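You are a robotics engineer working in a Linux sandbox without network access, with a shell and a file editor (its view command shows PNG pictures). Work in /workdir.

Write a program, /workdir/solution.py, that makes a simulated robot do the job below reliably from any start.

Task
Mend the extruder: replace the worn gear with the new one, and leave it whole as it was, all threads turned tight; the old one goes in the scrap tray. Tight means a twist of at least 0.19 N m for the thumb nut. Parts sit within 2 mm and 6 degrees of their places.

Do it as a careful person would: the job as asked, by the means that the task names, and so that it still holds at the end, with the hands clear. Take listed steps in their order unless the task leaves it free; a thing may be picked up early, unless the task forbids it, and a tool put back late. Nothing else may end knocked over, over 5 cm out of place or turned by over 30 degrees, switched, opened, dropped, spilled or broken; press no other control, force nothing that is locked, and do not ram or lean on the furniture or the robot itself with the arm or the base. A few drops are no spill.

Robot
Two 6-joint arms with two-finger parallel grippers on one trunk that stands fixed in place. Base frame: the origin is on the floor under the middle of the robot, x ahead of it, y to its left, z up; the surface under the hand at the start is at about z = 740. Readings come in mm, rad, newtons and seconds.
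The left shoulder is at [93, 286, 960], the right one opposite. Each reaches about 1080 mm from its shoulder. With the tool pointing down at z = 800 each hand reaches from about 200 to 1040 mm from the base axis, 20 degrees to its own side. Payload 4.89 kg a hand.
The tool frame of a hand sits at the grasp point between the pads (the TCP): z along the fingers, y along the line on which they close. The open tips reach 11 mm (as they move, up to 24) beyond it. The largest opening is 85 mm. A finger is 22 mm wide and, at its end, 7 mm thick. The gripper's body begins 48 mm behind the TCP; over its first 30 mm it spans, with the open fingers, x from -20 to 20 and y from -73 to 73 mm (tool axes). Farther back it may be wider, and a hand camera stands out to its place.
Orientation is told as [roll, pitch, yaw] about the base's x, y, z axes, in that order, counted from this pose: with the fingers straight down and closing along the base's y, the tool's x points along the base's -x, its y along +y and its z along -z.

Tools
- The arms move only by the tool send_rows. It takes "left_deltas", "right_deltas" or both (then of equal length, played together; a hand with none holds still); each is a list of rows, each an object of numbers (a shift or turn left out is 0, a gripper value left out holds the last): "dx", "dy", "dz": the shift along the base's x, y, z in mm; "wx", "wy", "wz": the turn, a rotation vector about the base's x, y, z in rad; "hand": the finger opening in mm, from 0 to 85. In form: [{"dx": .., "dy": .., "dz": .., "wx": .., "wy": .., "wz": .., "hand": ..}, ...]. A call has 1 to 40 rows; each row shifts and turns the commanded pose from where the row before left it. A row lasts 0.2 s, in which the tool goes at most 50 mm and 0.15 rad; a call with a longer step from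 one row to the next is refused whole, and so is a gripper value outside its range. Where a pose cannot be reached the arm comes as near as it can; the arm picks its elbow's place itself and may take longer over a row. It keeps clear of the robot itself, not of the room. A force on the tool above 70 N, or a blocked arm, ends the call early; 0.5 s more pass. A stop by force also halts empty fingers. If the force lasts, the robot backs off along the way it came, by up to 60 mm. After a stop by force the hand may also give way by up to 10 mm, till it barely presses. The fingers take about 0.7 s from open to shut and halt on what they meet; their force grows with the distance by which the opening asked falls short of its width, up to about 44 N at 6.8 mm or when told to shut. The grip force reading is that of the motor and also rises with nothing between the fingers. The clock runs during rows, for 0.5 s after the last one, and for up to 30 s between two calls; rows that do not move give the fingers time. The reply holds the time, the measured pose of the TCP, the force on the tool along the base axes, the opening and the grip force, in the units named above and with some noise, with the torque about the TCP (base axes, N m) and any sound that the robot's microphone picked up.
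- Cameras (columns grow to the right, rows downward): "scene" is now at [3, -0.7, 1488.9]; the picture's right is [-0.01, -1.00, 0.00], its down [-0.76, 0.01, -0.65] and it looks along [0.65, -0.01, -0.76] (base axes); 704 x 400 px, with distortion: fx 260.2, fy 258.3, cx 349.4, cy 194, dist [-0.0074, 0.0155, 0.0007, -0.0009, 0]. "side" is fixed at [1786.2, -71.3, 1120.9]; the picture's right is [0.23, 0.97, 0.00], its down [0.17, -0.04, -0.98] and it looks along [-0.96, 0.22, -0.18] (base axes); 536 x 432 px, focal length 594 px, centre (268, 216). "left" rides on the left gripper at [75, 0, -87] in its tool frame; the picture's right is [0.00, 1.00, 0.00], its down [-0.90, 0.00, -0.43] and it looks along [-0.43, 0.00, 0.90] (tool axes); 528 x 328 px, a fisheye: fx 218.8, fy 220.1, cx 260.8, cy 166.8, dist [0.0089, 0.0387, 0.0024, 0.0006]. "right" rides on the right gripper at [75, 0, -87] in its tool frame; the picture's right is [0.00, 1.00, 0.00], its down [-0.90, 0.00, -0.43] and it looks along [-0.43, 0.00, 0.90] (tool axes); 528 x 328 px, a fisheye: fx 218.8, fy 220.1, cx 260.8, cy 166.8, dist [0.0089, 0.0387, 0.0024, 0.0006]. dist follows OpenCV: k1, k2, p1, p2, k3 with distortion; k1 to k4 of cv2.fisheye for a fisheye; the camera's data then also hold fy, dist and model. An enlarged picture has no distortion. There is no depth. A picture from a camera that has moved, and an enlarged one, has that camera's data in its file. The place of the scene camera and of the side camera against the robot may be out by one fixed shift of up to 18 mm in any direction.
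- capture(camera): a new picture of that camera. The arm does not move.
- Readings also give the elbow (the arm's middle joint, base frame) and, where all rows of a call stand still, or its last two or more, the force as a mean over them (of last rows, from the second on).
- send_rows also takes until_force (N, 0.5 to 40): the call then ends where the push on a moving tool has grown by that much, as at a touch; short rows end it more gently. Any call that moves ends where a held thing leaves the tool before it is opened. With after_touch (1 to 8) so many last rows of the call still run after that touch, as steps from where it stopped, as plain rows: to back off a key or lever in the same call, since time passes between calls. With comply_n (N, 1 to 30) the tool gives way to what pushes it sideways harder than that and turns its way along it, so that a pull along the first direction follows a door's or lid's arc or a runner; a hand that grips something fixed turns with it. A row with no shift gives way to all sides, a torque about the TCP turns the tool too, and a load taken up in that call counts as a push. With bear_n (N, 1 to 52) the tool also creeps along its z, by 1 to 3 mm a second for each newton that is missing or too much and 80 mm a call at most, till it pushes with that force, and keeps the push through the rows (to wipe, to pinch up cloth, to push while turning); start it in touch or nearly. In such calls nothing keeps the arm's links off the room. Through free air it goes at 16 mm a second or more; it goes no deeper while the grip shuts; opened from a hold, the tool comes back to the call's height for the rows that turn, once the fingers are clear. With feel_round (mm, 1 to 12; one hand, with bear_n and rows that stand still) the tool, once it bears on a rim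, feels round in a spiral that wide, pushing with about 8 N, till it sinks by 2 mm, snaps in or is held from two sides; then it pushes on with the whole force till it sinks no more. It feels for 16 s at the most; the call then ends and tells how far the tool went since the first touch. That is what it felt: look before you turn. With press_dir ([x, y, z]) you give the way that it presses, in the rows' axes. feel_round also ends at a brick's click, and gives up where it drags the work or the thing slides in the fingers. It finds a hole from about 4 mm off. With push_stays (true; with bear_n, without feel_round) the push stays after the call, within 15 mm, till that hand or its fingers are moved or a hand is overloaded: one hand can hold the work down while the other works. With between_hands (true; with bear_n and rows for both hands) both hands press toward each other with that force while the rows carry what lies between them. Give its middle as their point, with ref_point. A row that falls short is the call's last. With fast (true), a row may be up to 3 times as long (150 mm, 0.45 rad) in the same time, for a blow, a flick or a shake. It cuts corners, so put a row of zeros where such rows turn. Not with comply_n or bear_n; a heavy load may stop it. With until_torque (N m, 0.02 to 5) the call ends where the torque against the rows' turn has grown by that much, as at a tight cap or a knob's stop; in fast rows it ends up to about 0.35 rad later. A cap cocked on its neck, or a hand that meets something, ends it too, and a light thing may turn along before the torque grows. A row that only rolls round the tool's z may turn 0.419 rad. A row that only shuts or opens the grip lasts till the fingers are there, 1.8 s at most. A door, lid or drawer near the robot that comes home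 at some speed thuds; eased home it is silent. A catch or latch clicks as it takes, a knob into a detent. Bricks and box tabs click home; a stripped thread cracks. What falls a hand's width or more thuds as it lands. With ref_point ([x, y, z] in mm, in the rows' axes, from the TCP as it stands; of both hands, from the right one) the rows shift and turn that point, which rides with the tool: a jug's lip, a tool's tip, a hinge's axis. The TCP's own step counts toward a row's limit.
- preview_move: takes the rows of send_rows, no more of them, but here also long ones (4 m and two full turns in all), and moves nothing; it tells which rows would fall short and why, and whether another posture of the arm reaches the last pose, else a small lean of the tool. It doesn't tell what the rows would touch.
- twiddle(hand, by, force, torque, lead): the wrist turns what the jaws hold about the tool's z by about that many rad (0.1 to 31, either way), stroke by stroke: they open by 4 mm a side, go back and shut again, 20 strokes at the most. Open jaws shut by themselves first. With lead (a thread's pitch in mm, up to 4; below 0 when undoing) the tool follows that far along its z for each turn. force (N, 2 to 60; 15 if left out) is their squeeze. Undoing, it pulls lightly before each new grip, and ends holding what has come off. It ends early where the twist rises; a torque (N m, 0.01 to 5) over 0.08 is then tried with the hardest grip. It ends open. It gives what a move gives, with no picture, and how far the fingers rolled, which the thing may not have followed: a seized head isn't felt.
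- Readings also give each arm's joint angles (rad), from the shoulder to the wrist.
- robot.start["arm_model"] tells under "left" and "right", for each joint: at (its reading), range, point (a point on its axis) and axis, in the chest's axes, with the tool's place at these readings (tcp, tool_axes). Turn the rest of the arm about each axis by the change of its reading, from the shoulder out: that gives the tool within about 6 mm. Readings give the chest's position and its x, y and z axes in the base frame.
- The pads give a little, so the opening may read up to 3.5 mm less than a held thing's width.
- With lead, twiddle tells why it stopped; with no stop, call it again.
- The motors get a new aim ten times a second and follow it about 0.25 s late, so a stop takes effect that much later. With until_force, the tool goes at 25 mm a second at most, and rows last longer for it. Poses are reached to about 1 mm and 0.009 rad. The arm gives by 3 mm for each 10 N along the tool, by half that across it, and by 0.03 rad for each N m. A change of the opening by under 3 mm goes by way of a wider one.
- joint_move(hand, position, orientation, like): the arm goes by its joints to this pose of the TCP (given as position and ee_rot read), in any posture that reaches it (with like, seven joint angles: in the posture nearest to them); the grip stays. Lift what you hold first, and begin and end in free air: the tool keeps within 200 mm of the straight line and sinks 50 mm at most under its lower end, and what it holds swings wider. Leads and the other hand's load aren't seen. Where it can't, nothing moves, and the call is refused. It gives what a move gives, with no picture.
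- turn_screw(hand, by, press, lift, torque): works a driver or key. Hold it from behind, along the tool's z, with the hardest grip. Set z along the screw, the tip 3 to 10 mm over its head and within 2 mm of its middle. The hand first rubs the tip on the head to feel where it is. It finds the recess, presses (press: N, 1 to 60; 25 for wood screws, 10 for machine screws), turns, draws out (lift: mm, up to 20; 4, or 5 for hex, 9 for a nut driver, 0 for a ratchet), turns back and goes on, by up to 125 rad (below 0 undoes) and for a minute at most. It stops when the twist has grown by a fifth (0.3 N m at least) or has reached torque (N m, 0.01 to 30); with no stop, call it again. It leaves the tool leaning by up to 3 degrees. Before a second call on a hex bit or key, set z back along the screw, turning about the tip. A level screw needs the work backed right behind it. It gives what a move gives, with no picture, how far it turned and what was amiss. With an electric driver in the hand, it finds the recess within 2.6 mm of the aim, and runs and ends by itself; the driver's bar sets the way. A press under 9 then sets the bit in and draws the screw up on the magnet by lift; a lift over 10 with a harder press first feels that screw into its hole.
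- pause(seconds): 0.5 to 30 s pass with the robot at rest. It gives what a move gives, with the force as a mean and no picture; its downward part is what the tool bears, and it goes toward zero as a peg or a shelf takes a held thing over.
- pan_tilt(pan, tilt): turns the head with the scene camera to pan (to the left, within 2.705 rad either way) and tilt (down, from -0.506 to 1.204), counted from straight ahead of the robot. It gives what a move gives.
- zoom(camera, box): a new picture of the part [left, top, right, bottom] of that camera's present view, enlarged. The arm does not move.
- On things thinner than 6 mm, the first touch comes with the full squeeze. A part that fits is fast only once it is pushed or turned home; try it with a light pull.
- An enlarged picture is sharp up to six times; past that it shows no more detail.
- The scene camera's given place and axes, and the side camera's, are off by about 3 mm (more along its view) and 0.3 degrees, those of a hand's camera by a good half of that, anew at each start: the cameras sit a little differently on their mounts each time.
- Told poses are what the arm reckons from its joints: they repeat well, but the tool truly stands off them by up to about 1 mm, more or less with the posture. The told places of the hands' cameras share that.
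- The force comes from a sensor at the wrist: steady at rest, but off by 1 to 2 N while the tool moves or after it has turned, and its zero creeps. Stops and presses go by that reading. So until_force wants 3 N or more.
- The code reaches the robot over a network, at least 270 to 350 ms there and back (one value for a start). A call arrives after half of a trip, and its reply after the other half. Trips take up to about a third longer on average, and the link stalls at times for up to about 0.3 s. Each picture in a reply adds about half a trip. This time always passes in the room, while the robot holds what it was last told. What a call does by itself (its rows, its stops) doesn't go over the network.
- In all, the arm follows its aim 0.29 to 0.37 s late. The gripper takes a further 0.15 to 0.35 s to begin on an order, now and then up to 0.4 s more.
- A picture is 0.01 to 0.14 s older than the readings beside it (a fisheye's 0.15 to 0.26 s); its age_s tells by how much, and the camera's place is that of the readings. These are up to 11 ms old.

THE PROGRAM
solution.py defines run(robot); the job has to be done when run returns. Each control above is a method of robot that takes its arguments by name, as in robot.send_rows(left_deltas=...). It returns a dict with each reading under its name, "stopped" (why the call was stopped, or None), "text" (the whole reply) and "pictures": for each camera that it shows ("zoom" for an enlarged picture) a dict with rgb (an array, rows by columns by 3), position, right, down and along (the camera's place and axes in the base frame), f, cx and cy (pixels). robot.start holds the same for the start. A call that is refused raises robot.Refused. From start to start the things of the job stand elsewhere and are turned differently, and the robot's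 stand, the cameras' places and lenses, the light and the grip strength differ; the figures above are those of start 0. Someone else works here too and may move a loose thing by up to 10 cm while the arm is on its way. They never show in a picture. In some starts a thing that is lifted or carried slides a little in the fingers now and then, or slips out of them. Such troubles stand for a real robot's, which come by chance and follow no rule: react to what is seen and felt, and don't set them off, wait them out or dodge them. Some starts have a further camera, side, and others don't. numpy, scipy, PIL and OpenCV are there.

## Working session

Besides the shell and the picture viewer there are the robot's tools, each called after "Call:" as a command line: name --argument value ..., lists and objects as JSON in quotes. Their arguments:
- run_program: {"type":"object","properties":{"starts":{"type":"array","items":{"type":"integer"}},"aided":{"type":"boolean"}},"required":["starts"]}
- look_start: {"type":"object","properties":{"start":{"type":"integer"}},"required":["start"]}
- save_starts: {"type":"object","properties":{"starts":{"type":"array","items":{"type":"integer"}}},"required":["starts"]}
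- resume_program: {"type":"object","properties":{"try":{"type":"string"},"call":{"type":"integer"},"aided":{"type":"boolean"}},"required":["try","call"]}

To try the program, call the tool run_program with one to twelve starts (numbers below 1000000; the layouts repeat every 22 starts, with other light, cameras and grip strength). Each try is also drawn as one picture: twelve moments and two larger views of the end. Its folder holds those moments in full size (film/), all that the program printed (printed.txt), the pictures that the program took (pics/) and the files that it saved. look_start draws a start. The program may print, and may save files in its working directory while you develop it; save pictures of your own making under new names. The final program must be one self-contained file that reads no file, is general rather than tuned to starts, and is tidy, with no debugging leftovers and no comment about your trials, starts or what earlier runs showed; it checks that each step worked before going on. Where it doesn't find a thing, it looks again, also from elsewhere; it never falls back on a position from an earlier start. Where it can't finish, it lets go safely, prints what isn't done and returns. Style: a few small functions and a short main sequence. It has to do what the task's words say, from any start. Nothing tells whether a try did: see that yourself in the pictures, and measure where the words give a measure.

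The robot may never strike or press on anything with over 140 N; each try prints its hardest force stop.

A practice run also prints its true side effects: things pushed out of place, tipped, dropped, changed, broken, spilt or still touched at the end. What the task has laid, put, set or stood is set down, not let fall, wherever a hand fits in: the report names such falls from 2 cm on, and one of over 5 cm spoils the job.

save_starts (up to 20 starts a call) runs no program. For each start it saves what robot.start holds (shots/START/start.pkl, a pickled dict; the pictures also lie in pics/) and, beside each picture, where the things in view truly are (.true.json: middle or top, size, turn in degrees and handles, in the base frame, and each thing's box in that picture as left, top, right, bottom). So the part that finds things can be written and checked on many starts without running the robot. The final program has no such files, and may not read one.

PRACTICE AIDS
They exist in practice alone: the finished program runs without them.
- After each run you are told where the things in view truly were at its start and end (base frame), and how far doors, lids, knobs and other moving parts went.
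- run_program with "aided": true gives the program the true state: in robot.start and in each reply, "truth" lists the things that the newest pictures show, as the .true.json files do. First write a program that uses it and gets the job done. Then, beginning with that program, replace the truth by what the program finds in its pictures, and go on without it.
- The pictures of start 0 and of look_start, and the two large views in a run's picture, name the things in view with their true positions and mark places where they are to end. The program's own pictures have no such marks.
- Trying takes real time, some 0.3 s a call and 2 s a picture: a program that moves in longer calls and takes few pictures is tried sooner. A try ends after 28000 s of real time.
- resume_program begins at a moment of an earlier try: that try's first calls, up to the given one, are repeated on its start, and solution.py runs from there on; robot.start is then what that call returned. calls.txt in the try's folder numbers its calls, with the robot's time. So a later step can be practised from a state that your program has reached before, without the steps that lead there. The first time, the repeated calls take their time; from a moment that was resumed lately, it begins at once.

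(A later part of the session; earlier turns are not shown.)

```bash
cd /workdir; ls; ls dev; cat dev/build.sh; wc -l dev/p*.py
```

```text
dev
pics
runs
shots
solution.py
start0
base.py
build.sh
cls.py
cls2.py
ed.py
ev.py
harness.py
leaf.py
lg.py
lstat.py
meas.py
mont.py
mv.py
nstat.py
p1_vision.py
p2_hand.py
p3_job.py
pstat.py
py
qstat.py
rematch.py
sol.py
tab.py
tv.py
wr.py
x_drop.py
x_nocolour.py
x_right.py
x_torque.py
#!/bin/bash
cd /workdir
cat dev/p1_vision.py dev/p2_hand.py dev/p3_job.py > dev/sol.py
if [ "$1" = final ]; then cp dev/sol.py solution.py; else cat dev/sol.py dev/harness.py $1 > solution.py; fi
python -c "import solution" && wc -l dev/sol.py
  369 dev/p1_vision.py
  195 dev/p2_hand.py
  714 dev/p3_job.py
   24 dev/pstat.py
 1302 total
```

```bash
cd /workdir; cat dev/p1_vision.py
```

```text
"""Replace the worn drive gear of the extruder.

Lengths are in mm, angles in rad. A pose is a 4 x 4 matrix in the base frame. A hand's
frame has its origin at the TCP, x away from the camera, y along the closing line, z up.
An aim is a hand's pose as [x, y, z, yaw, pitch, roll], its yaw telling how the wrist is wound.
"""
from contextlib import suppress
from dataclasses import dataclass
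from itertools import product

import cv2
import numpy as np
from scipy.spatial.transform import Rotation

BENCH = 740.0
UP = np.array([0.0, 0.0, 1.0])
ALL_ROUND = tuple(np.arange(36) * np.pi / 18)


class Mishap(Exception):
    """A try at a step went wrong; the step can be begun again."""


class Unfinished(Exception):
    """A step cannot be completed."""


# ---------------------------------------------------------------- geometry

def pose_of(position, yaw=0.0, pitch=0.0, roll=0.0):
    pose = np.eye(4)
    pose[:3, :3] = Rotation.from_euler("xyz", [roll, pitch, yaw]).as_matrix()
    pose[:3, 3] = position
    return pose


def pose_at(aim):
    return pose_of(aim[:3], *aim[3:])


def raised(aim, by):
    return aim + by * np.eye(6)[2]


def to_base(pose, points):
    return np.asarray(points) @ pose[:3, :3].T + pose[:3, 3]


def to_local(pose, points):
    return (np.asarray(points) - pose[:3, 3]) @ pose[:3, :3]


def nudged(pose, change):
    """The pose shifted by change[:3] and turned about its origin by change[3:]."""
    moved = pose.copy()
    moved[:3, 3] += change[:3]
    moved[:3, :3] = Rotation.from_rotvec(change[3:]).as_matrix() @ pose[:3, :3]
    return moved


def at_height(point, z):
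    return np.array([point[0], point[1], z], float)


def heading(vector):
    return np.arctan2(vector[1], vector[0])


def wrap(angle, period=2 * np.pi):
    return (angle + period / 2) % period - period / 2


def apart(a, b):
    """Distance between two points as seen from above."""
    return np.hypot(a[0] - b[0], a[1] - b[1])


def unit(vectors):
    return vectors / (np.linalg.norm(vectors, axis=-1, keepdims=True) + 1e-12)


# ---------------------------------------------------------------- shapes

def rounded_outline(x, half_x, half_y, radius, count):
    """Evenly spaced points of a rounded rectangle about (x, 0), with their tangents."""
    angles = (np.arange(241) + 0.5) * np.pi / 120
    ring = np.c_[np.cos(angles), np.sin(angles), 0 * angles]
    line = radius * ring + np.sign(ring) * [half_x - radius, half_y - radius, 0] + [x, 0, 0]
    way = np.r_[0, np.cumsum(np.linalg.norm(np.diff(line, axis=0), axis=1))]
    stops = np.linspace(0, way[-1], count, endpoint=False)
    points = np.stack([np.interp(stops, way, column) for column in line.T], 1)
    return points, unit(np.roll(points, -1, 0) - np.roll(points, 1, 0))


class Shape:
    """A solid made of prisms (x, half length, half width, corner radius, foot, top), with
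    further visible circles (x, radius, z) such as the mouths of bores. Ribs along the wall
    of the first prism show once the solid is tilted by more than ribs_from."""

    def __init__(self, prisms, circles=(), ribs_from=np.inf):
        self.prisms, self.ribs_from = prisms, ribs_from
        self.radius = max(abs(x) + r + np.hypot(a - r, b - r) for x, a, b, r, _, _ in prisms)
        self.foot = min(prism[4] for prism in prisms)
        self.top = max(prism[5] for prism in prisms)
        self.area = 3.5 * prisms[0][1] * prisms[0][2]
        self.round = all(prism[1] == prism[3] for prism in prisms)
        self.walls = [rounded_outline(*prism[:4], 97) for prism in prisms]
        rims = [(points + z * UP, tangents)
                for (points, tangents), prism in zip(self.walls, prisms) for z in prism[4:]]
        for x, radius, z in circles:
            points, tangents = rounded_outline(x, radius, radius, radius, 97)
            rims.append((points + z * UP, tangents))
        self.points = np.vstack([points for points, _ in rims])
        self.tangents = np.vstack([tangents for _, tangents in rims])
        heights = np.linspace(*prisms[0][4:], 6)[1:-1]
        self.ribs = np.vstack([self.walls[0][0] + z * UP for z in heights])

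    def contains(self, points, margin=-0.05):
        inside = np.zeros(points.shape[:-1], bool)
        for x, half_x, half_y, radius, foot, top in self.prisms:
            dx = np.maximum(np.abs(points[..., 0] - x) - half_x + radius, 0)
            dy = np.maximum(np.abs(points[..., 1]) - half_y + radius, 0)
            inside |= ((np.hypot(dx, dy) < radius + margin)
                       & (points[..., 2] > foot - margin) & (points[..., 2] < top + margin))
        return inside

    def edges(self, pose, eye, with_ribs=False):
        """Points and tangents, in the base frame, of the edges that show from eye. Points that
        fall together in the picture count once."""
        eye = to_local(pose, eye)
        points, tangents = [self.points], [self.tangents]
        if with_ribs and np.arctan2(np.hypot(*pose[:2, 2]), abs(pose[2, 2])) >= self.ribs_from:
            points.append(self.ribs)
            tangents.append(0 * self.ribs + UP)
        for (wall, along), prism in zip(self.walls, self.prisms):
            facing = np.cross(eye - wall, along)[:, 2] > 0
            heights = np.arange(prism[4] + 0.5, prism[5], self.radius / 20)
            for point in wall[facing != np.roll(facing, 1)]:
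                points.append(point + np.outer(heights, UP))
                tangents.append(np.tile(UP, (len(heights), 1)))
        points, tangents = np.vstack(points), np.vstack(tangents)
        sight = unit(eye - points)
        hidden = self.contains(points + np.geomspace(0.4, 50, 14)[:, None, None] * sight).any(0)
        cells = np.rint(sight[~hidden] * np.linalg.norm(eye) / 0.6) @ [1, 1e4, 1e8]
        shown = np.flatnonzero(~hidden)[np.unique(cells, return_index=True)[1]]
        return to_base(pose, points[shown]), tangents[shown] @ pose[:3, :3].T

    def lowest(self, pose):
        return to_base(pose, self.points)[:, 2].min()


def disc(radius, foot, top, x=0.0):
    return x, radius, radius, radius, foot, top


STUDS = (-43.0, 43.0)
NUT = Shape([disc(12.7, -3, 7), disc(8, -7, -3)], [(0, 3.5, -7), (0, 3.5, 7)], ribs_from=1.0)
GEAR = Shape([disc(9.7, -8, 1), disc(8, 1, 8.2), disc(7.6, -9, -8)],
             [(0, 2.85, -9), (0, 2.85, 9), (0, 7.25, 9)], ribs_from=0.0)
COVER = Shape([(0, 54, 19, 10, -5.5, 5.5)], [(0, 6.4, 5.5)] + [(x, 3.35, 5.5) for x in STUDS])
TRAY = Shape([(0, 55, 42.5, 8, 8, 11), (0, 50, 37.5, 8, -11, -7)])
CLOSED = Shape(COVER.prisms + [disc(12.7, 9.5, 19.5, x) for x in STUDS],
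               [(0, 6.4, 5.5)] + [(x, 3.5, 19.5) for x in STUDS])
BODY = Shape([(0, 75, 45, 1, -64.5, -55.5), (0, 53, 23.5, 1, -55.5, -26.5)])
EXTRUDER = Shape(BODY.prisms + [(0, 56, 19, 10, -26.5, 5.5)] + CLOSED.prisms[1:])


# ---------------------------------------------------------------- pictures

def project(picture, points):
    """Pixel (column, row) at which each point shows."""
    rays = np.asarray(points, float) - picture["position"]
    x, y, z = (rays @ picture[axis] for axis in ("right", "down", "along"))
    k = picture.get("dist", np.zeros(4))
    across = np.hypot(x, y) + 1e-9
    if picture.get("model") == "fisheye":
        t = np.arctan2(across, z)
        spread = t * (1 + k[0] * t**2 + k[1] * t**4 + k[2] * t**6 + k[3] * t**8)
    else:
        t = across / np.maximum(z, 1e-3)
        spread = t * (1 + k[0] * np.minimum(t, 2)**2 + k[1] * np.minimum(t, 2)**4)
    column = picture["cx"] + picture["f"] * spread * x / across
    row = picture["cy"] + picture.get("fy", picture["f"]) * spread * y / across
    return np.stack([column, row], -1) - 0.5


def along_sight(picture, points, z):
    """Where the lines of sight through the points meet the level z."""
    rays = np.asarray(points, float) - picture["position"]
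    return picture["position"] + rays * (z - picture["position"][2]) / rays[..., 2:]


def sample(image, pixels, border=cv2.BORDER_REPLICATE):
    pixels = np.clip(pixels, -9, 9999).astype(np.float32)
    return cv2.remap(image, pixels[..., 0], pixels[..., 1], cv2.INTER_LINEAR, borderMode=border)


def level_grid(centre, reach, cell):
    """Points of a level square about centre: x grows with the column, y with the row."""
    steps = cell * np.arange(-int(reach / cell), int(reach / cell) + 1)
    x, y = np.meshgrid(steps, steps)
    return np.dstack([x, y, 0 * x]) + centre


def shades(picture):
    """The picture on a scale on which contrast depends little on the light."""
    if "shades" not in picture:
        rgb = cv2.GaussianBlur(picture["rgb"].astype(np.float32), (0, 0), 0.8)
        picture["shades"] = np.log(rgb + np.float32(0.3 * rgb.mean() + 1))
    return picture["shades"]


def edge_field(picture, grid):
    """Edge directions on the grid, as the cosine and sine of twice the normal's angle."""
    view = cv2.GaussianBlur(sample(shades(picture), project(picture, grid)), (0, 0), 1.0)
    gy, gx = np.gradient(view, axis=(0, 1))
    field = np.dstack([(gx * gx - gy * gy).mean(2), (2 * gx * gy).mean(2)])
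    power = (gx * gx + gy * gy).mean(2)
    return field / (0.5 * power + 0.5 * cv2.GaussianBlur(power, (0, 0), 2.0) + 2e-4)[..., None]


def best_matches(picture, shape, poses, reach):
    """Slide each pose about on its level. Returns (score, pose) where each matches best."""
    centre = poses[0][:3, 3]
    pixel = np.linalg.norm(centre - picture["position"]) / picture["f"]
    cell = max(0.25 + shape.radius / 80, 0.7 * pixel)
    size = int((shape.radius + 2 * shape.top) / cell)
    field = edge_field(picture, level_grid(centre, size * cell + reach, cell))
    matches = []
    for pose in poses:
        points, tangents = shape.edges(pose, picture["position"], with_ribs=True)
        flat = along_sight(picture, points, centre[2])
        twice = 2 * heading((along_sight(picture, points + tangents, centre[2]) - flat).T)
        cells = np.clip(np.rint((flat - centre) / cell).astype(int) + size, 0, 2 * size)
        stencil = np.zeros((2 * size + 1, 2 * size + 1, 2), np.float32)
        np.add.at(stencil, (cells[:, 1], cells[:, 0]), -np.c_[np.cos(twice), np.sin(twice)])
        scores = cv2.matchTemplate(field, stencil, cv2.TM_CCORR) / len(points)
        _, score, _, spot = cv2.minMaxLoc(scores)
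        shift = cell * (np.array(spot) - len(scores) // 2)
        matches.append((score, nudged(pose, np.r_[shift, 0, 0, 0, 0])))
    return sorted(matches, key=lambda match: -match[0])


def nearest_edges(picture, pixels, normals, window):
    """For each pixel, how far along its normal an edge lies, and how distinct it is (0 to 1)."""
    steps = np.arange(-np.ceil(2 * window), np.ceil(2 * window) + 0.1, 0.25)
    line = pixels[:, None] + steps[:, None] * normals[:, None]
    across = normals[:, None, ::-1] * [1, -1]
    slope, sideways = (np.linalg.norm(sample(shades(picture), line + way)
                                      - sample(shades(picture), line - way), axis=2)
                       for way in (normals[:, None], across))
    crest = (slope >= np.roll(slope, 1, 1)) & (slope >= np.roll(slope, -1, 1)) & (slope > sideways)
    crest[:, [0, -1]] = False
    best = (crest * np.sqrt(slope) * np.exp(-0.5 * (steps / window)**2)).argmax(1)
    strength = (crest * slope)[np.arange(len(best)), best]
    return steps[best], strength**2 / (strength**2 + 0.07**2)


def refine(picture, shape, pose, freedom):
    """Fit the shape's edges to the picture. freedom is the doubt about each of the three
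    shifts and turns. Returns the pose, and the share of the edges that the picture shows
    in the direction in which it shows fewest."""
    pixel = np.linalg.norm(pose[:3, 3] - picture["position"]) / picture["f"]
    freedom = np.asarray(freedom, float)
    change = np.zeros(6)
    for window in (1.2, 0.9, 0.6, 0.45, 0.35, 0.35):
        window *= max(1 / pixel, 3.0, shape.radius / 40 / pixel)
        points, tangents = shape.edges(pose, picture["position"])
        pixels = project(picture, points)
        normals = unit(project(picture, points + 0.1 * tangents) - pixels)[:, ::-1] * [1, -1]
        gaps, distinct = nearest_edges(picture, pixels, normals, window)
        motions = [*np.eye(3), *(np.cross(axis, points - pose[:3, 3]) for axis in np.eye(3))]
        slopes = np.stack([((project(picture, points + 1e-3 * motion) - pixels) * normals).sum(1)
                           for motion in motions], 1) * freedom / 1e-3
        weighted = slopes.T * distinct / (window**2 + gaps**2)
        step = np.linalg.solve(weighted @ slopes + np.eye(6), weighted @ gaps - change)
        change += step
        pose = nudged(pose, step * freedom)
    facing = (normals @ [np.cos(ALL_ROUND), np.sin(ALL_ROUND)])**2
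    return pose, np.min((distinct * (np.abs(gaps) < 1.2 * window)) @ facing / facing.sum(0))


def match(picture, shape, poses, reach, freedom):
    """The best fit of the shape within reach of any of the poses, and its quality."""
    fits = [(score, *refine(picture, shape, pose, freedom))
            for score, pose in best_matches(picture, shape, poses, reach)[:3]]
    score, pose, shown = max(fits, key=lambda fit: fit[0] + fit[2])
    return pose, (score + shown) / 2


def attitudes(shape, ground, tilt=0):
    """The poses in which the shape rests on a point of the ground, tilted by so many degrees."""
    poses = [pose_of(ground, yaw, np.radians(tilt)) for yaw in ALL_ROUND]
    if not shape.round:
        poses += [nudged(pose, [0, 0, 0, 0, 0, turn]) for pose in poses for turn in (-0.06, 0.06)]
    elif tilt % 180 == 0:
        poses = poses[:1]
    rise = ground[2] - shape.lowest(poses[0])
    return [nudged(pose, [0, 0, rise, 0, 0, 0]) for pose in poses]


def enlarge(robot, camera, view, point, radius):
    """A new picture of what lies within radius of the point in the camera's present view."""
    size = np.array(view["rgb"].shape[1::-1])
    half = radius * view["f"] / np.linalg.norm(point - view["position"])
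    half = int(np.clip(1.15 * half, size[0] / 12, size[1] / 2 - 1))
    middle = np.clip(project(view, point), half, size - half).astype(int)
    box = np.r_[middle - half, middle + half].tolist()
    return robot.zoom(camera=camera, box=box)["pictures"]["zoom"]


# ---------------------------------------------------------------- colours

# Lowest and highest hue (degrees), saturation and value, where bare bench has (44, 0.3, 1).
WOOD = (33, 0.2, 0.55), (58, 0.5, 1.3)
BRASS = (28, 0.55, 0.15), (58, 1, 9)
ORANGE = (12, 0.45, 0.4), (33, 1, 9)
RED = (-25, 0.3, 0.2), (12, 1, 9)
STEEL = (-180, 0, 0.15), (180, 0.42, 9)
DARK = (-180, 0, 0.01), (180, 1, 0.42)


class Plan:
    """A picture laid out as the view from above on a square about a point."""
    CELL = 2.0

    def __init__(self, picture, centre, reach):
        self.grid = level_grid(centre, reach, self.CELL)
        rgb = sample(picture["rgb"], project(picture, self.grid), cv2.BORDER_CONSTANT)
        rgb = cv2.GaussianBlur(rgb.astype(np.float32), (0, 0), 0.8)
        blueness = rgb[..., 2] / (rgb[..., :2].min(2) + 1)
        paleness = rgb[..., 1] * (blueness > 0.55) * (blueness < 0.94)
        wood = np.median(rgb[paleness >= 0.85 * np.percentile(paleness, 97)], 0) + 1
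        self.hsv = cv2.cvtColor(rgb / wood * np.float32([1, 0.92, 0.7]), cv2.COLOR_RGB2HSV)
        self.hsv[..., 0] = wrap(self.hsv[..., 0], 360)
        self.bench = self.bare_bench()

    def coloured(self, colour):
        return ((self.hsv >= colour[0]) & (self.hsv <= colour[1])).all(2).astype(np.uint8)

    def bare_bench(self):
        """The largest even stretch of wood, with its specks and scratches."""
        value = cv2.medianBlur(self.hsv[..., 2], 5)
        even = cv2.morphologyEx(value, cv2.MORPH_GRADIENT, brush(2)) < 0.2 * value
        wood = cv2.morphologyEx(self.coloured(WOOD) * even, cv2.MORPH_OPEN, brush(2))
        labels = cv2.connectedComponents(wood)[1]
        largest = np.bincount(labels.ravel(), (wood * value**4).ravel()).argmax()
        return cv2.morphologyEx(wood * (labels == largest), cv2.MORPH_CLOSE, brush(4))

    def patches(self, colour, area):
        """Middles of the patches of a colour that are about that large, each with the share
        of bare bench around it."""
        mask = cv2.morphologyEx(self.coloured(colour) * (1 - self.bench), cv2.MORPH_CLOSE, brush(2))
        mask = cv2.morphologyEx(mask, cv2.MORPH_OPEN, brush(2))
        count, labels, stats, _ = cv2.connectedComponentsWithStats(mask)
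        for label in range(1, count):
            if 0.25 < stats[label, cv2.CC_STAT_AREA] * self.CELL**2 / area < 3.5:
                patch = np.uint8(labels == label)
                around = cv2.dilate(patch, brush(16)) > cv2.dilate(patch, brush(6))
                yield self.grid[patch > 0].mean(0), self.bench[around].mean()

    def taken(self, points):
        """For each point, from 0 over bare bench to 1 over anything else."""
        cells = (points - self.grid[0, 0])[None, :, :2] / self.CELL
        return 1 - sample(255 * self.bench, cells)[0] / 255


def brush(radius):
    return cv2.getStructuringElement(cv2.MORPH_ELLIPSE, (2 * radius + 1, 2 * radius + 1))
```

```bash
cd /workdir; cat dev/p2_hand.py
```

```text
# ---------------------------------------------------------------- the hand

TRAVEL = BENCH + 128
SURVEY = BENCH + 270
FREE_DEPTH = 195.0
LEANS = (0.0, -0.12, -0.24, -0.36, -0.5)
ROW_KEYS = ("dx", "dy", "dz", "wx", "wy", "wz")


def rows_between(start, end, step):
    """Rows that lead from one aim to another. An upright hand that only rolls does so faster."""
    change, turn = end - start, 0.145
    upright = np.abs([start[4:], end[4:]]).max() < 0.02
    if upright and abs(change[3]) > 0.3 and apart(start, end) < 3 and abs(change[2] / change[3]) < 0.4:
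        centred = np.r_[end[:2], start[2:4], end[4:]]
        if not np.allclose(centred, start):
            return rows_between(start, centred, step) + rows_between(centred, end, step)
        turn = 0.41
    count = int(max(np.linalg.norm(change[:3]) / step, np.abs(change[3:]).sum() / turn)) + 1
    turns = Rotation.from_euler("ZYX", np.linspace(start[3:], end[3:], count + 1))
    return [dict(zip(ROW_KEYS, np.r_[change[:3] / count, rotation].round(6).tolist()))
            for rotation in (turns[1:] * turns[:-1].inv()).as_rotvec()]


def differ(aim, other):
    return (np.abs(aim - other) > [2] * 3 + [0.05] * 3).any()


def not_leaning_back(aim):
    return np.r_[aim[:4], min(aim[4], 0.1), 0]


def hand_points(opening):
    """Points on the finger tips (the first twelve), fingers, camera and wrist."""
    gap = opening / 2
    rings = [(11, gap, -23), (11, gap + 7, -23), (11, gap + 12, 0), (18, gap + 25, 25),
             (20, 60, 48), (37, 70, 78), (45, 45, 150), (60, 60, 242)]
    points = [(x * i, y * j, z) for x, y, z in rings for i in (-1, 0, 1) for j in (-1, 1)]
    return np.array(points + [(x, y, 65) for x in (-60, -80, -100) for y in (-25, 0, 25)])


def carried(camera, pose):
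    """The place and axes of a camera after a change of frame."""
    axes = {axis: pose[:3, :3] @ camera[axis] for axis in ("right", "down", "along")}
    return axes | {"position": to_base(pose, camera["position"])}


class Hand:
    """One arm with its gripper and camera. station is the pose of the place on the bench where
    it works, with y toward the bench's back."""

    def __init__(self, robot, side, station):
        self.robot, self.side, self.station = robot, side, station
        self.sign = 1 if side == "left" else -1
        self.reply = robot.start
        self.base = np.add(robot.start["chest position"], robot.start["arm_model"][side]["point"][0])
        self.aim = self.measured()
        self.camera = carried(robot.start["pictures"][side], np.linalg.inv(self.pose))
        self.opening = 85.0
        self.load = self.gripped_at = None

    def read(self, name):
        return np.array(self.reply[f"{self.side}_{name}"], float)

    def measured(self):
        aim = np.r_[self.read("position"), self.read("ee_rot")[::-1]]
        aim[3] = self.wound(aim, aim[3])
        return aim

    @property
    def pose(self):
        return pose_at(self.measured())

    def bearing(self, point):
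        """The heading of the arm when its wrist is over the point."""
        return heading(point[:3] - self.base) + self.sign * np.arcsin(134 / apart(point, self.base))

    def wound(self, point, yaw):
        return self.bearing(point) + wrap(yaw - self.bearing(point))

    def wrist_joints(self, aim):
        """The three joints of the wrist, from the hand to the end of the forearm."""
        pose = pose_at(aim)
        first = to_base(pose, 242 * UP)
        across = pose_of(first, self.bearing(first))[:3, 1]
        second = first - 100 * unit(np.cross(across, pose[:3, 2]))
        return np.array([first, second, second + self.sign * 134 * across])

    def too_far(self, aim):
        return np.linalg.norm(self.wrist_joints(aim)[2] - self.base) > 815.5

    def reaches(self, aim):
        """Whether the arm is long enough, its wrist in range and its forearm well off the bench."""
        first, second, third = self.wrist_joints(aim)
        twist = heading((first - second) @ pose_at(aim)[:3, :3])
        return not self.too_far(aim) and abs(twist) < 2.95 and third[2] > BENCH + 140

    def trespass(self, aim):
        """How far the hand or wrist gets into the room of the boards that lean at the back."""
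        slope = self.station[:3, 1] - 0.45 * UP
        fingers = to_base(pose_at(aim), hand_points(40)) @ slope
        wrist = self.wrist_joints(aim) @ slope + 70
        return max(np.r_[fingers, wrist].max() - self.station[:3, 3] @ slope - FREE_DEPTH, 0)

    def effort(self, aim):
        return 0.1 * abs(aim[3] - self.bearing(aim)) + 2 * abs(aim[4]) + self.trespass(aim) / 8

    def drawn_in(self, aim):
        """The aim, as much nearer to the shoulder as the arm needs."""
        aim = aim.copy()
        while self.too_far(aim):
            aim[:2] += 3 * unit(self.base[:2] - aim[:2])
        return aim

    def overhead(self, aim, height=TRAVEL):
        return self.drawn_in(raised(aim, max(height - aim[2], 0)))

    def move(self, *aims, opening=None, step=45, rests=0, tied=False, **options):
        """Set the fingers, then go through the aims. Returns whether a touch ended the move.
        A hand that is tied to something fixed stands off its aim, so its pose is no guide."""
        rows = []
        if opening is not None:
            self.opening = float(min(opening, 85))
            rows.append({"hand": self.opening})
        for aim in aims:
            rows += rows_between(self.aim, aim, step)
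            self.aim = aim.copy()
        rows += [{}] * rests
        for first in range(0, len(rows), 40):
            self.reply = self.robot.send_rows(**{f"{self.side}_deltas": rows[first:first + 40]},
                                              **options)
            if self.reply["stopped"]:
                break
        stopped = self.reply["stopped"]
        error = self.measured() - self.aim
        if stopped or not tied:
            sure = bool(stopped) | (np.abs(error) > [0.85] * 3 + [0.012] * 3)
            self.aim += np.where(sure, 1, 0.35) * error
        if stopped and not ("until_force" in options and "force on the tool" in stopped):
            raise Mishap(stopped)
        if not stopped and np.abs(error[:3]).max() > 8:
            raise Mishap("the arm fell short of its aim")
        return bool(stopped)

    def travel(self, aim):
        """Go to the aim, over the top of everything on the bench, resting at each corner."""
        stops = [self.aim]
        if apart(aim, self.aim) > 8 or np.abs(aim - self.aim)[3:].max() > 0.1:
            ends = [self.aim, not_leaning_back(self.aim), not_leaning_back(aim), aim]
            lifted = raised(self.aim, np.clip(TRAVEL - self.aim[2], 0, 25))
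            for stop in [lifted, *map(self.overhead, ends)]:
                if differ(stop, stops[-1]) and differ(stop, aim):
                    stops.append(stop)
        way = []
        for start, end in zip(stops, [*stops[1:], aim]):
            beyond = filter(self.too_far, np.linspace(start, end, 12)[1:-1])
            way += [*map(self.drawn_in, beyond), end, end, end]
        self.move(*way)

    def hover(self, point, twist=0.0, height=TRAVEL):
        """Go over the point, or as near as there is room, leaning no more than needed."""
        aims = [np.r_[point[:2], height, self.bearing(point) + twist, lean, 0] for lean in LEANS]
        aim = self.drawn_in(next(filter(self.reaches, aims), aims[-1 if twist == 0 else 0]))
        aim[:2] -= self.trespass(aim) * self.station[:2, 1]
        self.travel(self.drawn_in(aim))

    def retire(self):
        """Go straight up, and then out to the arm's own side."""
        rest = np.r_[at_height(self.base + [420, 0, 0], BENCH + 380), 0, 0, 0]
        self.move(self.overhead(self.aim), self.overhead(self.aim, rest[2]))
        self.travel(rest)

    def holds(self):
        """Whether the load is still between the fingers."""
        if self.load is not None:
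            self.move(opening=self.opening)
            if self.read("grip_width") < self.opening + 2:
                self.load = None
        return self.load is not None

    def capture(self):
        picture = self.robot.capture(camera=self.side)["pictures"][self.side]
        return picture | carried(self.camera, self.pose)

    def look(self, point, radius):
        place = carried(self.camera, self.pose)
        view = self.robot.start["pictures"][self.side] | place
        return enlarge(self.robot, self.side, view, point, radius) | place

    def feel_in(self):
        """Feel round for the pin or hole under the held part, and press the part down."""
        self.reply = self.robot.send_rows(**{f"{self.side}_deltas": [{}] * 3}, bear_n=10, feel_round=4)
        self.aim = self.measured()
```

```bash
cd /workdir; sed -n 1,420p dev/p3_job.py
```

```text
# ---------------------------------------------------------------- finding things

FAINT_MATCH, GOOD_MATCH, SURE_MATCH = 0.4, 0.5, 0.72
# Tilts (degrees) at which a thing may lie, each with the doubt that a match at it deserves.
PROPPED = {20: 0.1, 160: 0.1, 45: 0.1, 135: 0.1}
TILTS = {NUT: {0: 0, 180: 0, 90: 0} | PROPPED, GEAR: {0: 0, 180: 0, 90: 0, 104: 0} | PROPPED,
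         COVER: {0: 0, 12: 0.05, 28: 0.1}, TRAY: {0: 0}}
FACING_OUT_AND_IN = (0.0, 2.6)
LOOSE = (3, 3, 6, 0.05, 0.05, 0.2)
RESTING = (3, 3, 0, 0, 0, 0.2)
SINKING = (0, 0, 3, 0, 0, 0)


@dataclass(eq=False)
class Part:
    name: str
    shape: Shape
    colour: tuple
    width: float = 0.0          # between the fingers
    depth: float = 0.0          # of the finger tips below its top
    turns: tuple = ALL_ROUND    # of the hand against the seat, where the fingers have room
    seat: np.ndarray = None     # its pose in the extruder
    pose: np.ndarray = None     # where it was last seen or left
    tight: bool = False
    blocked: tuple = ()         # aims at which the hand has just failed to grip it

    def over_seat(self, within=4.0):
        return self.seat is not None and apart(self.pose[:, 3], self.seat[:, 3]) < within

    def seated(self):
        return self.over_seat(1.5) and abs(self.pose[2, 3] - self.seat[2, 3]) < 1 and self.upright()

    def upright(self):
        return self.pose[2, 2] > 0.7

    def lying(self):
        return abs(self.pose[2, 2]) <= 0.7


class Job:
    """The working hand and what is known of the things on the bench."""

    def __init__(self, robot):
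        self.robot = robot
        self.hand = self.extruder = None
        self.head_error = np.zeros(3)
        across = (-np.pi / 2, np.pi / 2)
        self.nuts = [Part(f"{which} thumb nut", NUT, STEEL, 25.8, 11) for which in ("near", "far")]
        self.cover = Part("cover", COVER, ORANGE, 38, 9.5, (0, np.pi))
        self.worn_gear = Part("worn gear", GEAR, DARK, 16, 6.5, across)
        self.new_gear = Part("new gear", GEAR, BRASS, 16, 6.5, across)
        self.tray = Part("scrap tray", TRAY, RED)
        self.parts = [*self.nuts, self.cover, self.worn_gear, self.new_gear]


def find_extruder(job):
    """Look about with the head for the orange cover with its two nuts."""
    level = BENCH - EXTRUDER.foot
    for pan in (0.0, 0.5, -0.5):
        job.robot.pan_tilt(pan=pan, tilt=0.75)
        view = job.robot.capture(camera="scene")["pictures"]["scene"]
        patches = Plan(view, [700, 0, level], 550).patches(ORANGE, COVER.area)
        fits = [match(enlarge(job.robot, "scene", view, place, 100), CLOSED,
                      attitudes(CLOSED, place + CLOSED.foot * UP), 30, RESTING)
                for place, bench in sorted(patches, key=lambda patch: -patch[1])[:5] if bench > 0.25]
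        for pose, quality in sorted(fits, key=lambda fit: -fit[1])[:1]:
            if quality > GOOD_MATCH:
                job.extruder = pose
                return
    raise Unfinished("the extruder was not found")


def find_station(job):
    """The extruder's place on the bench, turned so that y points to where most of the bench is."""
    station = pose_of(at_height(job.extruder[:, 3], BENCH), heading(job.extruder[:, 0]))
    plan = Plan(overview(job), station[:3, 3], 400)
    edges = np.percentile(to_local(station, plan.grid[plan.bench > 0])[:, 1], [1, 99])
    return station if edges.sum() > 0 else station @ pose_of([0, 0, 0], np.pi)


def choose_hand(job):
    """The left hand works if it reaches the extruder; the other one gets out of the way."""
    station, middle = find_station(job), job.extruder[:3, 3]
    hands = [Hand(job.robot, side, station) for side in ("left", "right")]
    if not hands[0].reaches(np.r_[middle + 40 * UP, hands[0].bearing(middle), 0, 0]):
        hands.reverse()
    job.hand = hands[0]
    hands[1].retire()


def measure(hand, shape, pose, reach, freedom, turns=(0,)):
    """Look closely at a fixed thing, again if need be, and return its pose."""
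    for _ in range(3):
        picture = hand.look(pose[:3, 3], shape.radius + reach)
        poses = [nudged(pose, [0, 0, 0, 0, 0, turn]) for turn in turns]
        found, quality = match(picture, shape, poses, reach, freedom)
        if quality > GOOD_MATCH:
            return found
        hand.hover(hand.aim, 0.7 * (hand.aim[3] - hand.bearing(hand.aim)) + 0.4)
    raise Unfinished("the hand's camera does not make out the extruder")


def measure_seats(job, reach):
    """Measure the closed extruder from above, and note where each part belongs."""
    job.hand.hover(job.extruder[:3, 3], height=TRAVEL + reach)
    pose = measure(job.hand, CLOSED, job.extruder, reach, RESTING, np.arange(-4, 5) * 0.04)
    if pose[:3, 0] @ (pose[:3, 3] - job.hand.base) < 0:
        pose = pose @ pose_of([0, 0, 0], np.pi)
    job.head_error += job.extruder[:3, 3] - pose[:3, 3]
    job.extruder, job.hand.station[:2, 3] = pose, pose[:2, 3]
    places = [(x, 0, 12.5) for x in STUDS] + [(0, 0, 0), (0, 0, -17.5), (0, 0, -17.5)]
    for part, place in zip(job.parts, places):
        part.seat = part.pose = pose @ pose_of(place)
    job.new_gear.pose = None


def calibrate_camera(job):
    """Look at one nut from several sides: what turns with the hand is the camera's error."""
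    hand, seat = job.hand, job.nuts[0].seat
    terms, sightings = [], []
    for twist in (-2.1, 2.1, 0.0):
        hand.hover(seat[:3, 3], twist)
        sightings.append(measure(hand, NUT, seat, 12, LOOSE)[:3, 3] - seat[:3, 3])
        terms.append(np.c_[hand.pose[:3, :3], np.eye(3, 2)])
    hand.camera["position"] -= np.linalg.lstsq(np.vstack(terms), np.hstack(sightings), rcond=None)[0][:3]


def levels_under(job, part, point):
    """The heights of the surfaces on which the part could rest at a point."""
    if part is job.tray:
        return [BENCH]
    if in_tray(job, point):
        return [BENCH + 4]
    spot = to_local(job.extruder, point)
    levels = [job.extruder[2, 3] + top for _, half_x, half_y, _, _, top in EXTRUDER.prisms[:3]
              if abs(spot[0]) < half_x and abs(spot[1]) < half_y]
    if apart(point, part.seat[:, 3]) < 6:
        levels.append(part.seat[2, 3] + part.shape.foot)
    return levels or [BENCH]


def in_tray(job, point):
    tray = job.tray.pose
    return tray is not None and (np.abs(to_local(tray, point)) < [48, 36, 12]).all()


def best_fit(job, part, picture, ground, reach):
    """The quality and pose of what looks most like the part within reach of a point."""
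    best = -np.inf, None
    for tilt, doubt in TILTS[part.shape].items():
        poses = attitudes(part.shape, ground, tilt)
        pose, quality = match(picture, part.shape, poses, reach, LOOSE)
        quality += colour_credit(job, part, picture, pose) + place_credit(job, part, pose[:3, 3])
        best = max(best, (quality - doubt, pose), key=lambda fit: fit[0])
        if best[0] > SURE_MATCH and (tilt >= 90 or not part.shape.round):
            break
    return best


def recognise(job, part, ground, reach):
    """Look for the part within reach of a point of the ground. Notes its pose if it is there."""
    picture = job.hand.look(ground - part.shape.foot * UP, part.shape.radius + reach)
    quality, pose = best_fit(job, part, picture, ground, reach)
    if quality < GOOD_MATCH:
        return False
    pose = settled(job, part, picture, pose)
    if not part.shape.round and part.pose is not None and pose[:3, 0] @ part.pose[:3, 0] < 0:
        pose = pose @ pose_of([0, 0, 0], np.pi)
    part.pose = pose
    return True


def colour_credit(job, part, picture, pose):
    """What the colours under a match add to its quality, or take from it."""
    pixels = project(picture, to_base(pose, 0.85 * part.shape.points))
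    red, green, blue = sample(picture["rgb"], pixels[None])[0].T.astype(float)
    if not part.shape.round:
        return 0 if np.mean(red > 1.45 * green) > 0.3 else -1
    if np.mean(green > 1.3 * red + 10) > 0.45:
        return -1
    if part.shape is NUT:
        return -0.06
    brass = blue < 0.55 * green - 4
    dull = ~brass & (green < 110) & (red < 1.6 * green + 5) & (blue < green)
    own, other = (brass, dull) if part is job.new_gear else (dull, brass)
    return 0.2 * own.mean() - 0.16 if own.mean() > other.mean() else -1


def place_credit(job, part, point):
    """What the place of a match takes from its quality: the part is not inside the extruder or
    its twin, and is in doubt where one grip after another has failed."""
    twins = [other.pose[:, 3] for other in job.parts
             if other is not part and other.shape is part.shape and other.pose is not None]
    if BODY.contains(to_local(job.extruder, point), 2) or any(apart(point, twin) < 10 for twin in twins):
        return -1
    return -0.08 * (sum(apart(point, aim) < part.shape.radius for aim in part.blocked) > 3)


def settled(job, part, picture, pose):
    """A part that seems to rest squarely on a known surface is fitted again as doing so."""
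    shape, axis = part.shape, pose[:3, 2]
    tilt = np.arccos(np.clip(axis[2], -1, 1))
    square = round(tilt / (np.pi / 2)) * np.pi / 2
    resting = pose_of(pose[:3, 3], heading(axis if square else pose[:3, 0]), square)
    gap = min((shape.lowest(resting) - z for z in levels_under(job, part, pose[:3, 3])), key=abs)
    if abs(gap) > 0.035 * np.linalg.norm(pose[:3, 3] - picture["position"]) or abs(tilt - square) > 0.15:
        return pose
    resting[:3, 3] = along_sight(picture, pose[:3, 3], pose[2, 3] - gap)
    return refine(picture, shape, resting, RESTING)[0]


def ground_of(part):
    return at_height(part.pose[:, 3], part.shape.lowest(part.pose))


def overview(job):
    picture = job.robot.capture(camera="scene")["pictures"]["scene"]
    return picture | {"position": picture["position"] - job.head_error}


def by_colour(job, part, picture, near):
    """The likeliest points of the bench at which the part's colour shows in the picture."""
    station = job.hand.station
    middle = to_base(station, 1.3 * part.shape.top * UP)
    patches = Plan(picture, middle, 460).patches(part.colour, part.shape.area)
    places = [(apart(place, near) / 800 - bench, *place[:2]) for place, bench in patches
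              if to_local(station, place)[1] < FREE_DEPTH + 80
              and (apart(place, middle) < (430 if bench > 0.4 else 120) or in_tray(job, place))]
    return [np.array([x, y, BENCH]) for _, x, y in sorted(places)[:3]]


def by_outline(job, part, near, twist):
    """Look over the bench square by square, and yield the points where the part seems to be."""
    hand = job.hand
    squares = level_grid(at_height(near, BENCH), 500, 100).reshape(-1, 3)
    for square in sorted(squares, key=lambda square: apart(square, near)):
        if (np.abs(to_local(hand.station, square) - [0, 35, 0]) < [400, 235, 1]).all():
            hand.hover(square, twist, SURVEY)
            picture = hand.look(square, part.shape.radius + 60)
            quality, pose = best_fit(job, part, picture, square, 55)
            if quality > FAINT_MATCH:
                yield at_height(pose[:, 3], BENCH)


def on_extruder(job, part):
    """The points of the extruder's top on which a part that was handled may have landed."""
    if part.seat is None or part.pose is None:
        return []
    top = COVER.top if part is job.cover or job.cover.seated() else BODY.top
    return [to_base(part.seat, part.shape.foot * UP),
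            *to_base(job.extruder, [(x, 0, top) for x in (*STUDS, 0)])]


def likely_places(job, part):
    """Points of the ground where the part may be, from where it was to anywhere on the bench."""
    known = [] if part.pose is None else [ground_of(part)]
    near = (known + [job.hand.station[:3, 3]])[0]
    yield from known
    yield from by_colour(job, part, overview(job), near)
    for twist in FACING_OUT_AND_IN:
        job.hand.hover(near, twist, SURVEY)
        yield from by_colour(job, part, job.hand.capture(), near)
        yield from known + on_extruder(job, part)
    for twist in FACING_OUT_AND_IN:
        yield from by_outline(job, part, near, twist)
    yield from known + on_extruder(job, part)


def locate(job, part):
    """Bring the hand over the part, wherever it now is, and measure how it lies."""
    hand, visited = job.hand, []
    for ground in likely_places(job, part):
        visits = sum(apart(ground, place) < 20 for place in visited)
        visited.append(ground)
        if visits < 3:
            if (visits or apart(hand.aim, ground) > 25 or hand.aim[2] > TRAVEL + 50
                    or abs(hand.aim[4]) > 0.55):
                hand.hover(ground, (0.0, 1.5, -1.5)[visits])
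            elif hand.aim[2] < TRAVEL - 5:
                hand.travel(hand.overhead(hand.aim))
            if recognise(job, part, ground, 45 if part is job.tray else 32):
                return
    raise Unfinished(f"the {part.name} was not found")


def clear_spot(job, room):
    """A point of bare bench near the extruder, in easy reach and with room around it."""
    hand, middle = job.hand, job.hand.station[:3, 3]
    for _ in range(2):
        plan = Plan(overview(job), middle, 380)
        free = (plan.bench * (to_local(hand.station, plan.grid)[..., 1] < FREE_DEPTH)
                * ~EXTRUDER.contains(to_local(job.extruder, plan.grid), 15))
        for part in job.parts:
            if part.pose is not None:
                free[apart(plan.grid.T, part.pose[:, 3]).T < 15] = 0
        away, out = (apart(plan.grid.T, point).T for point in (middle, hand.base))
        rooms = cv2.distanceTransform(free, cv2.DIST_L2, 5) * plan.CELL * (out < 885)
        merit = np.minimum(rooms, room + 35) - 0.2 * away - np.maximum(np.abs(out - 650) - 190, 0)
        if rooms.max() > room:
            return plan.grid.reshape(-1, 3)[np.where(rooms > room, merit, -np.inf).argmax()]
        hand.hover(middle)
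    raise Mishap("no clear spot shows on the bench")


# ---------------------------------------------------------------- handling things

CLEAR = 20.0
PITCH = 1.0
THREAD_TURNS = 6
TIGHT = 0.19


def workable(hand, aim):
    return hand.reaches(aim) and hand.reaches(raised(aim, CLEAR))


def easiest(job, aims, cost=lambda aim: 0):
    """The cheapest of the aims that the hand can reach and rise from."""
    for aim in sorted(aims, key=lambda aim: job.hand.effort(aim) + cost(aim)):
        if workable(job.hand, aim):
            return aim
    raise Mishap("it is out of reach")


def crowding(job, aim, opening, plan=None):
    """How near the hand comes to the extruder, and to anything else that the plan shows."""
    points = to_base(pose_at(aim), hand_points(opening))
    local = to_local(job.extruder, points)
    cost = sum(weight * EXTRUDER.contains(local, margin).sum()
               for margin, weight in ((0, 1.0), (1.5, 0.7), (3, 0.25), (9, 0.1)))
    if plan is not None:
        taken = plan.taken(points)
        cost += 3 * taken[:12].mean() + taken[12:].mean()
    return cost


def out_of_sight(job, aim, part):
    """Whether the extruder's body stands between the hand's camera and the part."""
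    sight = np.linspace(part.pose[:3, 3], to_base(pose_at(aim), job.hand.camera["position"]))
    return BODY.contains(to_local(job.extruder, sight)).any()


def placing_aims(hand, load, place, yaws):
    """The aims at which a load held in that pose stands upright with its middle at the place."""
    axis = load[:3, 2]
    lean = [-np.arcsin(axis[0]), np.arctan2(axis[1], axis[2])]
    return [np.r_[place - to_base(pose_of([0, 0, 0], yaw, *lean), load[:3, 3]),
                  hand.wound(place, yaw), lean] for yaw in yaws]


def seating_aims(hand, part, load):
    yaw = heading(part.seat[:, 0]) - (0 if part.shape.round else heading(load[:, 0]))
    turns = part.turns if part.shape.round else [0]
    aims = placing_aims(hand, load, part.seat[:3, 3], yaw + np.array(turns))
    return [aim for aim in aims if workable(hand, aim)]


def grip_aim(hand, part, yaw, lean, shift):
    """Where the hand grips the part, whose middle then lies that far along the hand's x."""
    middle = part.pose[:3, 3]
    tips = middle[2] + (-5 if part.lying() else part.shape.top - part.depth)
    if not part.shape.round:
        yaw += wrap(heading(part.pose[:, 0]) - yaw, np.pi)
    return np.r_[to_base(pose_of(middle, yaw), [-shift, 0, 0])[:2],
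                 tips + 23.5 * np.cos(lean) + 11 * abs(np.sin(lean)), hand.wound(middle, yaw), lean, 0]


def grip_choices(part):
    """The yaws, leans and shifts that suit the way the part lies."""
    if part.lying():
        shift = 13 + part.shape.foot
        return heading(-part.pose[:, 2]) + np.arange(4) * np.pi / 2, LEANS[:3], [shift, -shift]
    lengthwise = heading(part.seat[:, 0])
    if not part.upright():
        return lengthwise + np.array(ALL_ROUND), [-0.45], [0]
    if part.over_seat():
        return lengthwise + np.array(part.turns), LEANS, [0]
    if part.shape.round:
        return lengthwise + np.array(ALL_ROUND), LEANS, [0, -4, 4]
    return heading(part.pose[:, 0]) + np.array([0, np.pi]), LEANS, [0, -15, 15, -30, 30]


def grip_width(part, yaw):
    if part.upright():
        return part.width
    by_the_ends = abs(part.pose[:2, 2] @ [-np.sin(yaw), np.cos(yaw)]) > 0.7
    return part.shape.top - part.shape.foot if by_the_ends else 2 * part.shape.radius


def grip_opening(part, yaw):
    return grip_width(part, yaw) + (10 if part.lying() else 13)


def choose_grip(job, part):
    """The yaw, lean and shift with most room from which the part can also go to its seat."""
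    hand = job.hand
    plan = None if part.over_seat() else Plan(hand.capture(), ground_of(part) + 5 * UP, 200)
    yaws, leans, shifts = grip_choices(part)

    def cost(grip):
        yaw, lean, shift = grip
        aim = grip_aim(hand, part, *grip)
        return (hand.effort(aim) + 0.08 * abs(shift - shifts[0] - 7 * abs(lean))
                + 2.5 * (part.lying() and yaw != yaws[0]) + 3 * out_of_sight(job, aim, part)
                + (crowding(job, aim, grip_opening(part, yaw), plan) if plan else 0)
                + sum(4 * np.cos(aim[3] - old[3])**8 / (1 + (apart(aim, old) / 12)**2)
                      for old in part.blocked))

    for grip in sorted(product(yaws, leans, shifts), key=cost):
        aim = grip_aim(hand, part, *grip)
        load = np.linalg.inv(pose_at(aim)) @ part.pose
        if workable(hand, aim) and (not part.upright()
                                    or 3 * len(seating_aims(hand, part, load)) >= len(part.turns)):
            return grip
    raise Mishap("it is out of reach")


def squeeze(hand, width, by, *aims, tied=True):
```

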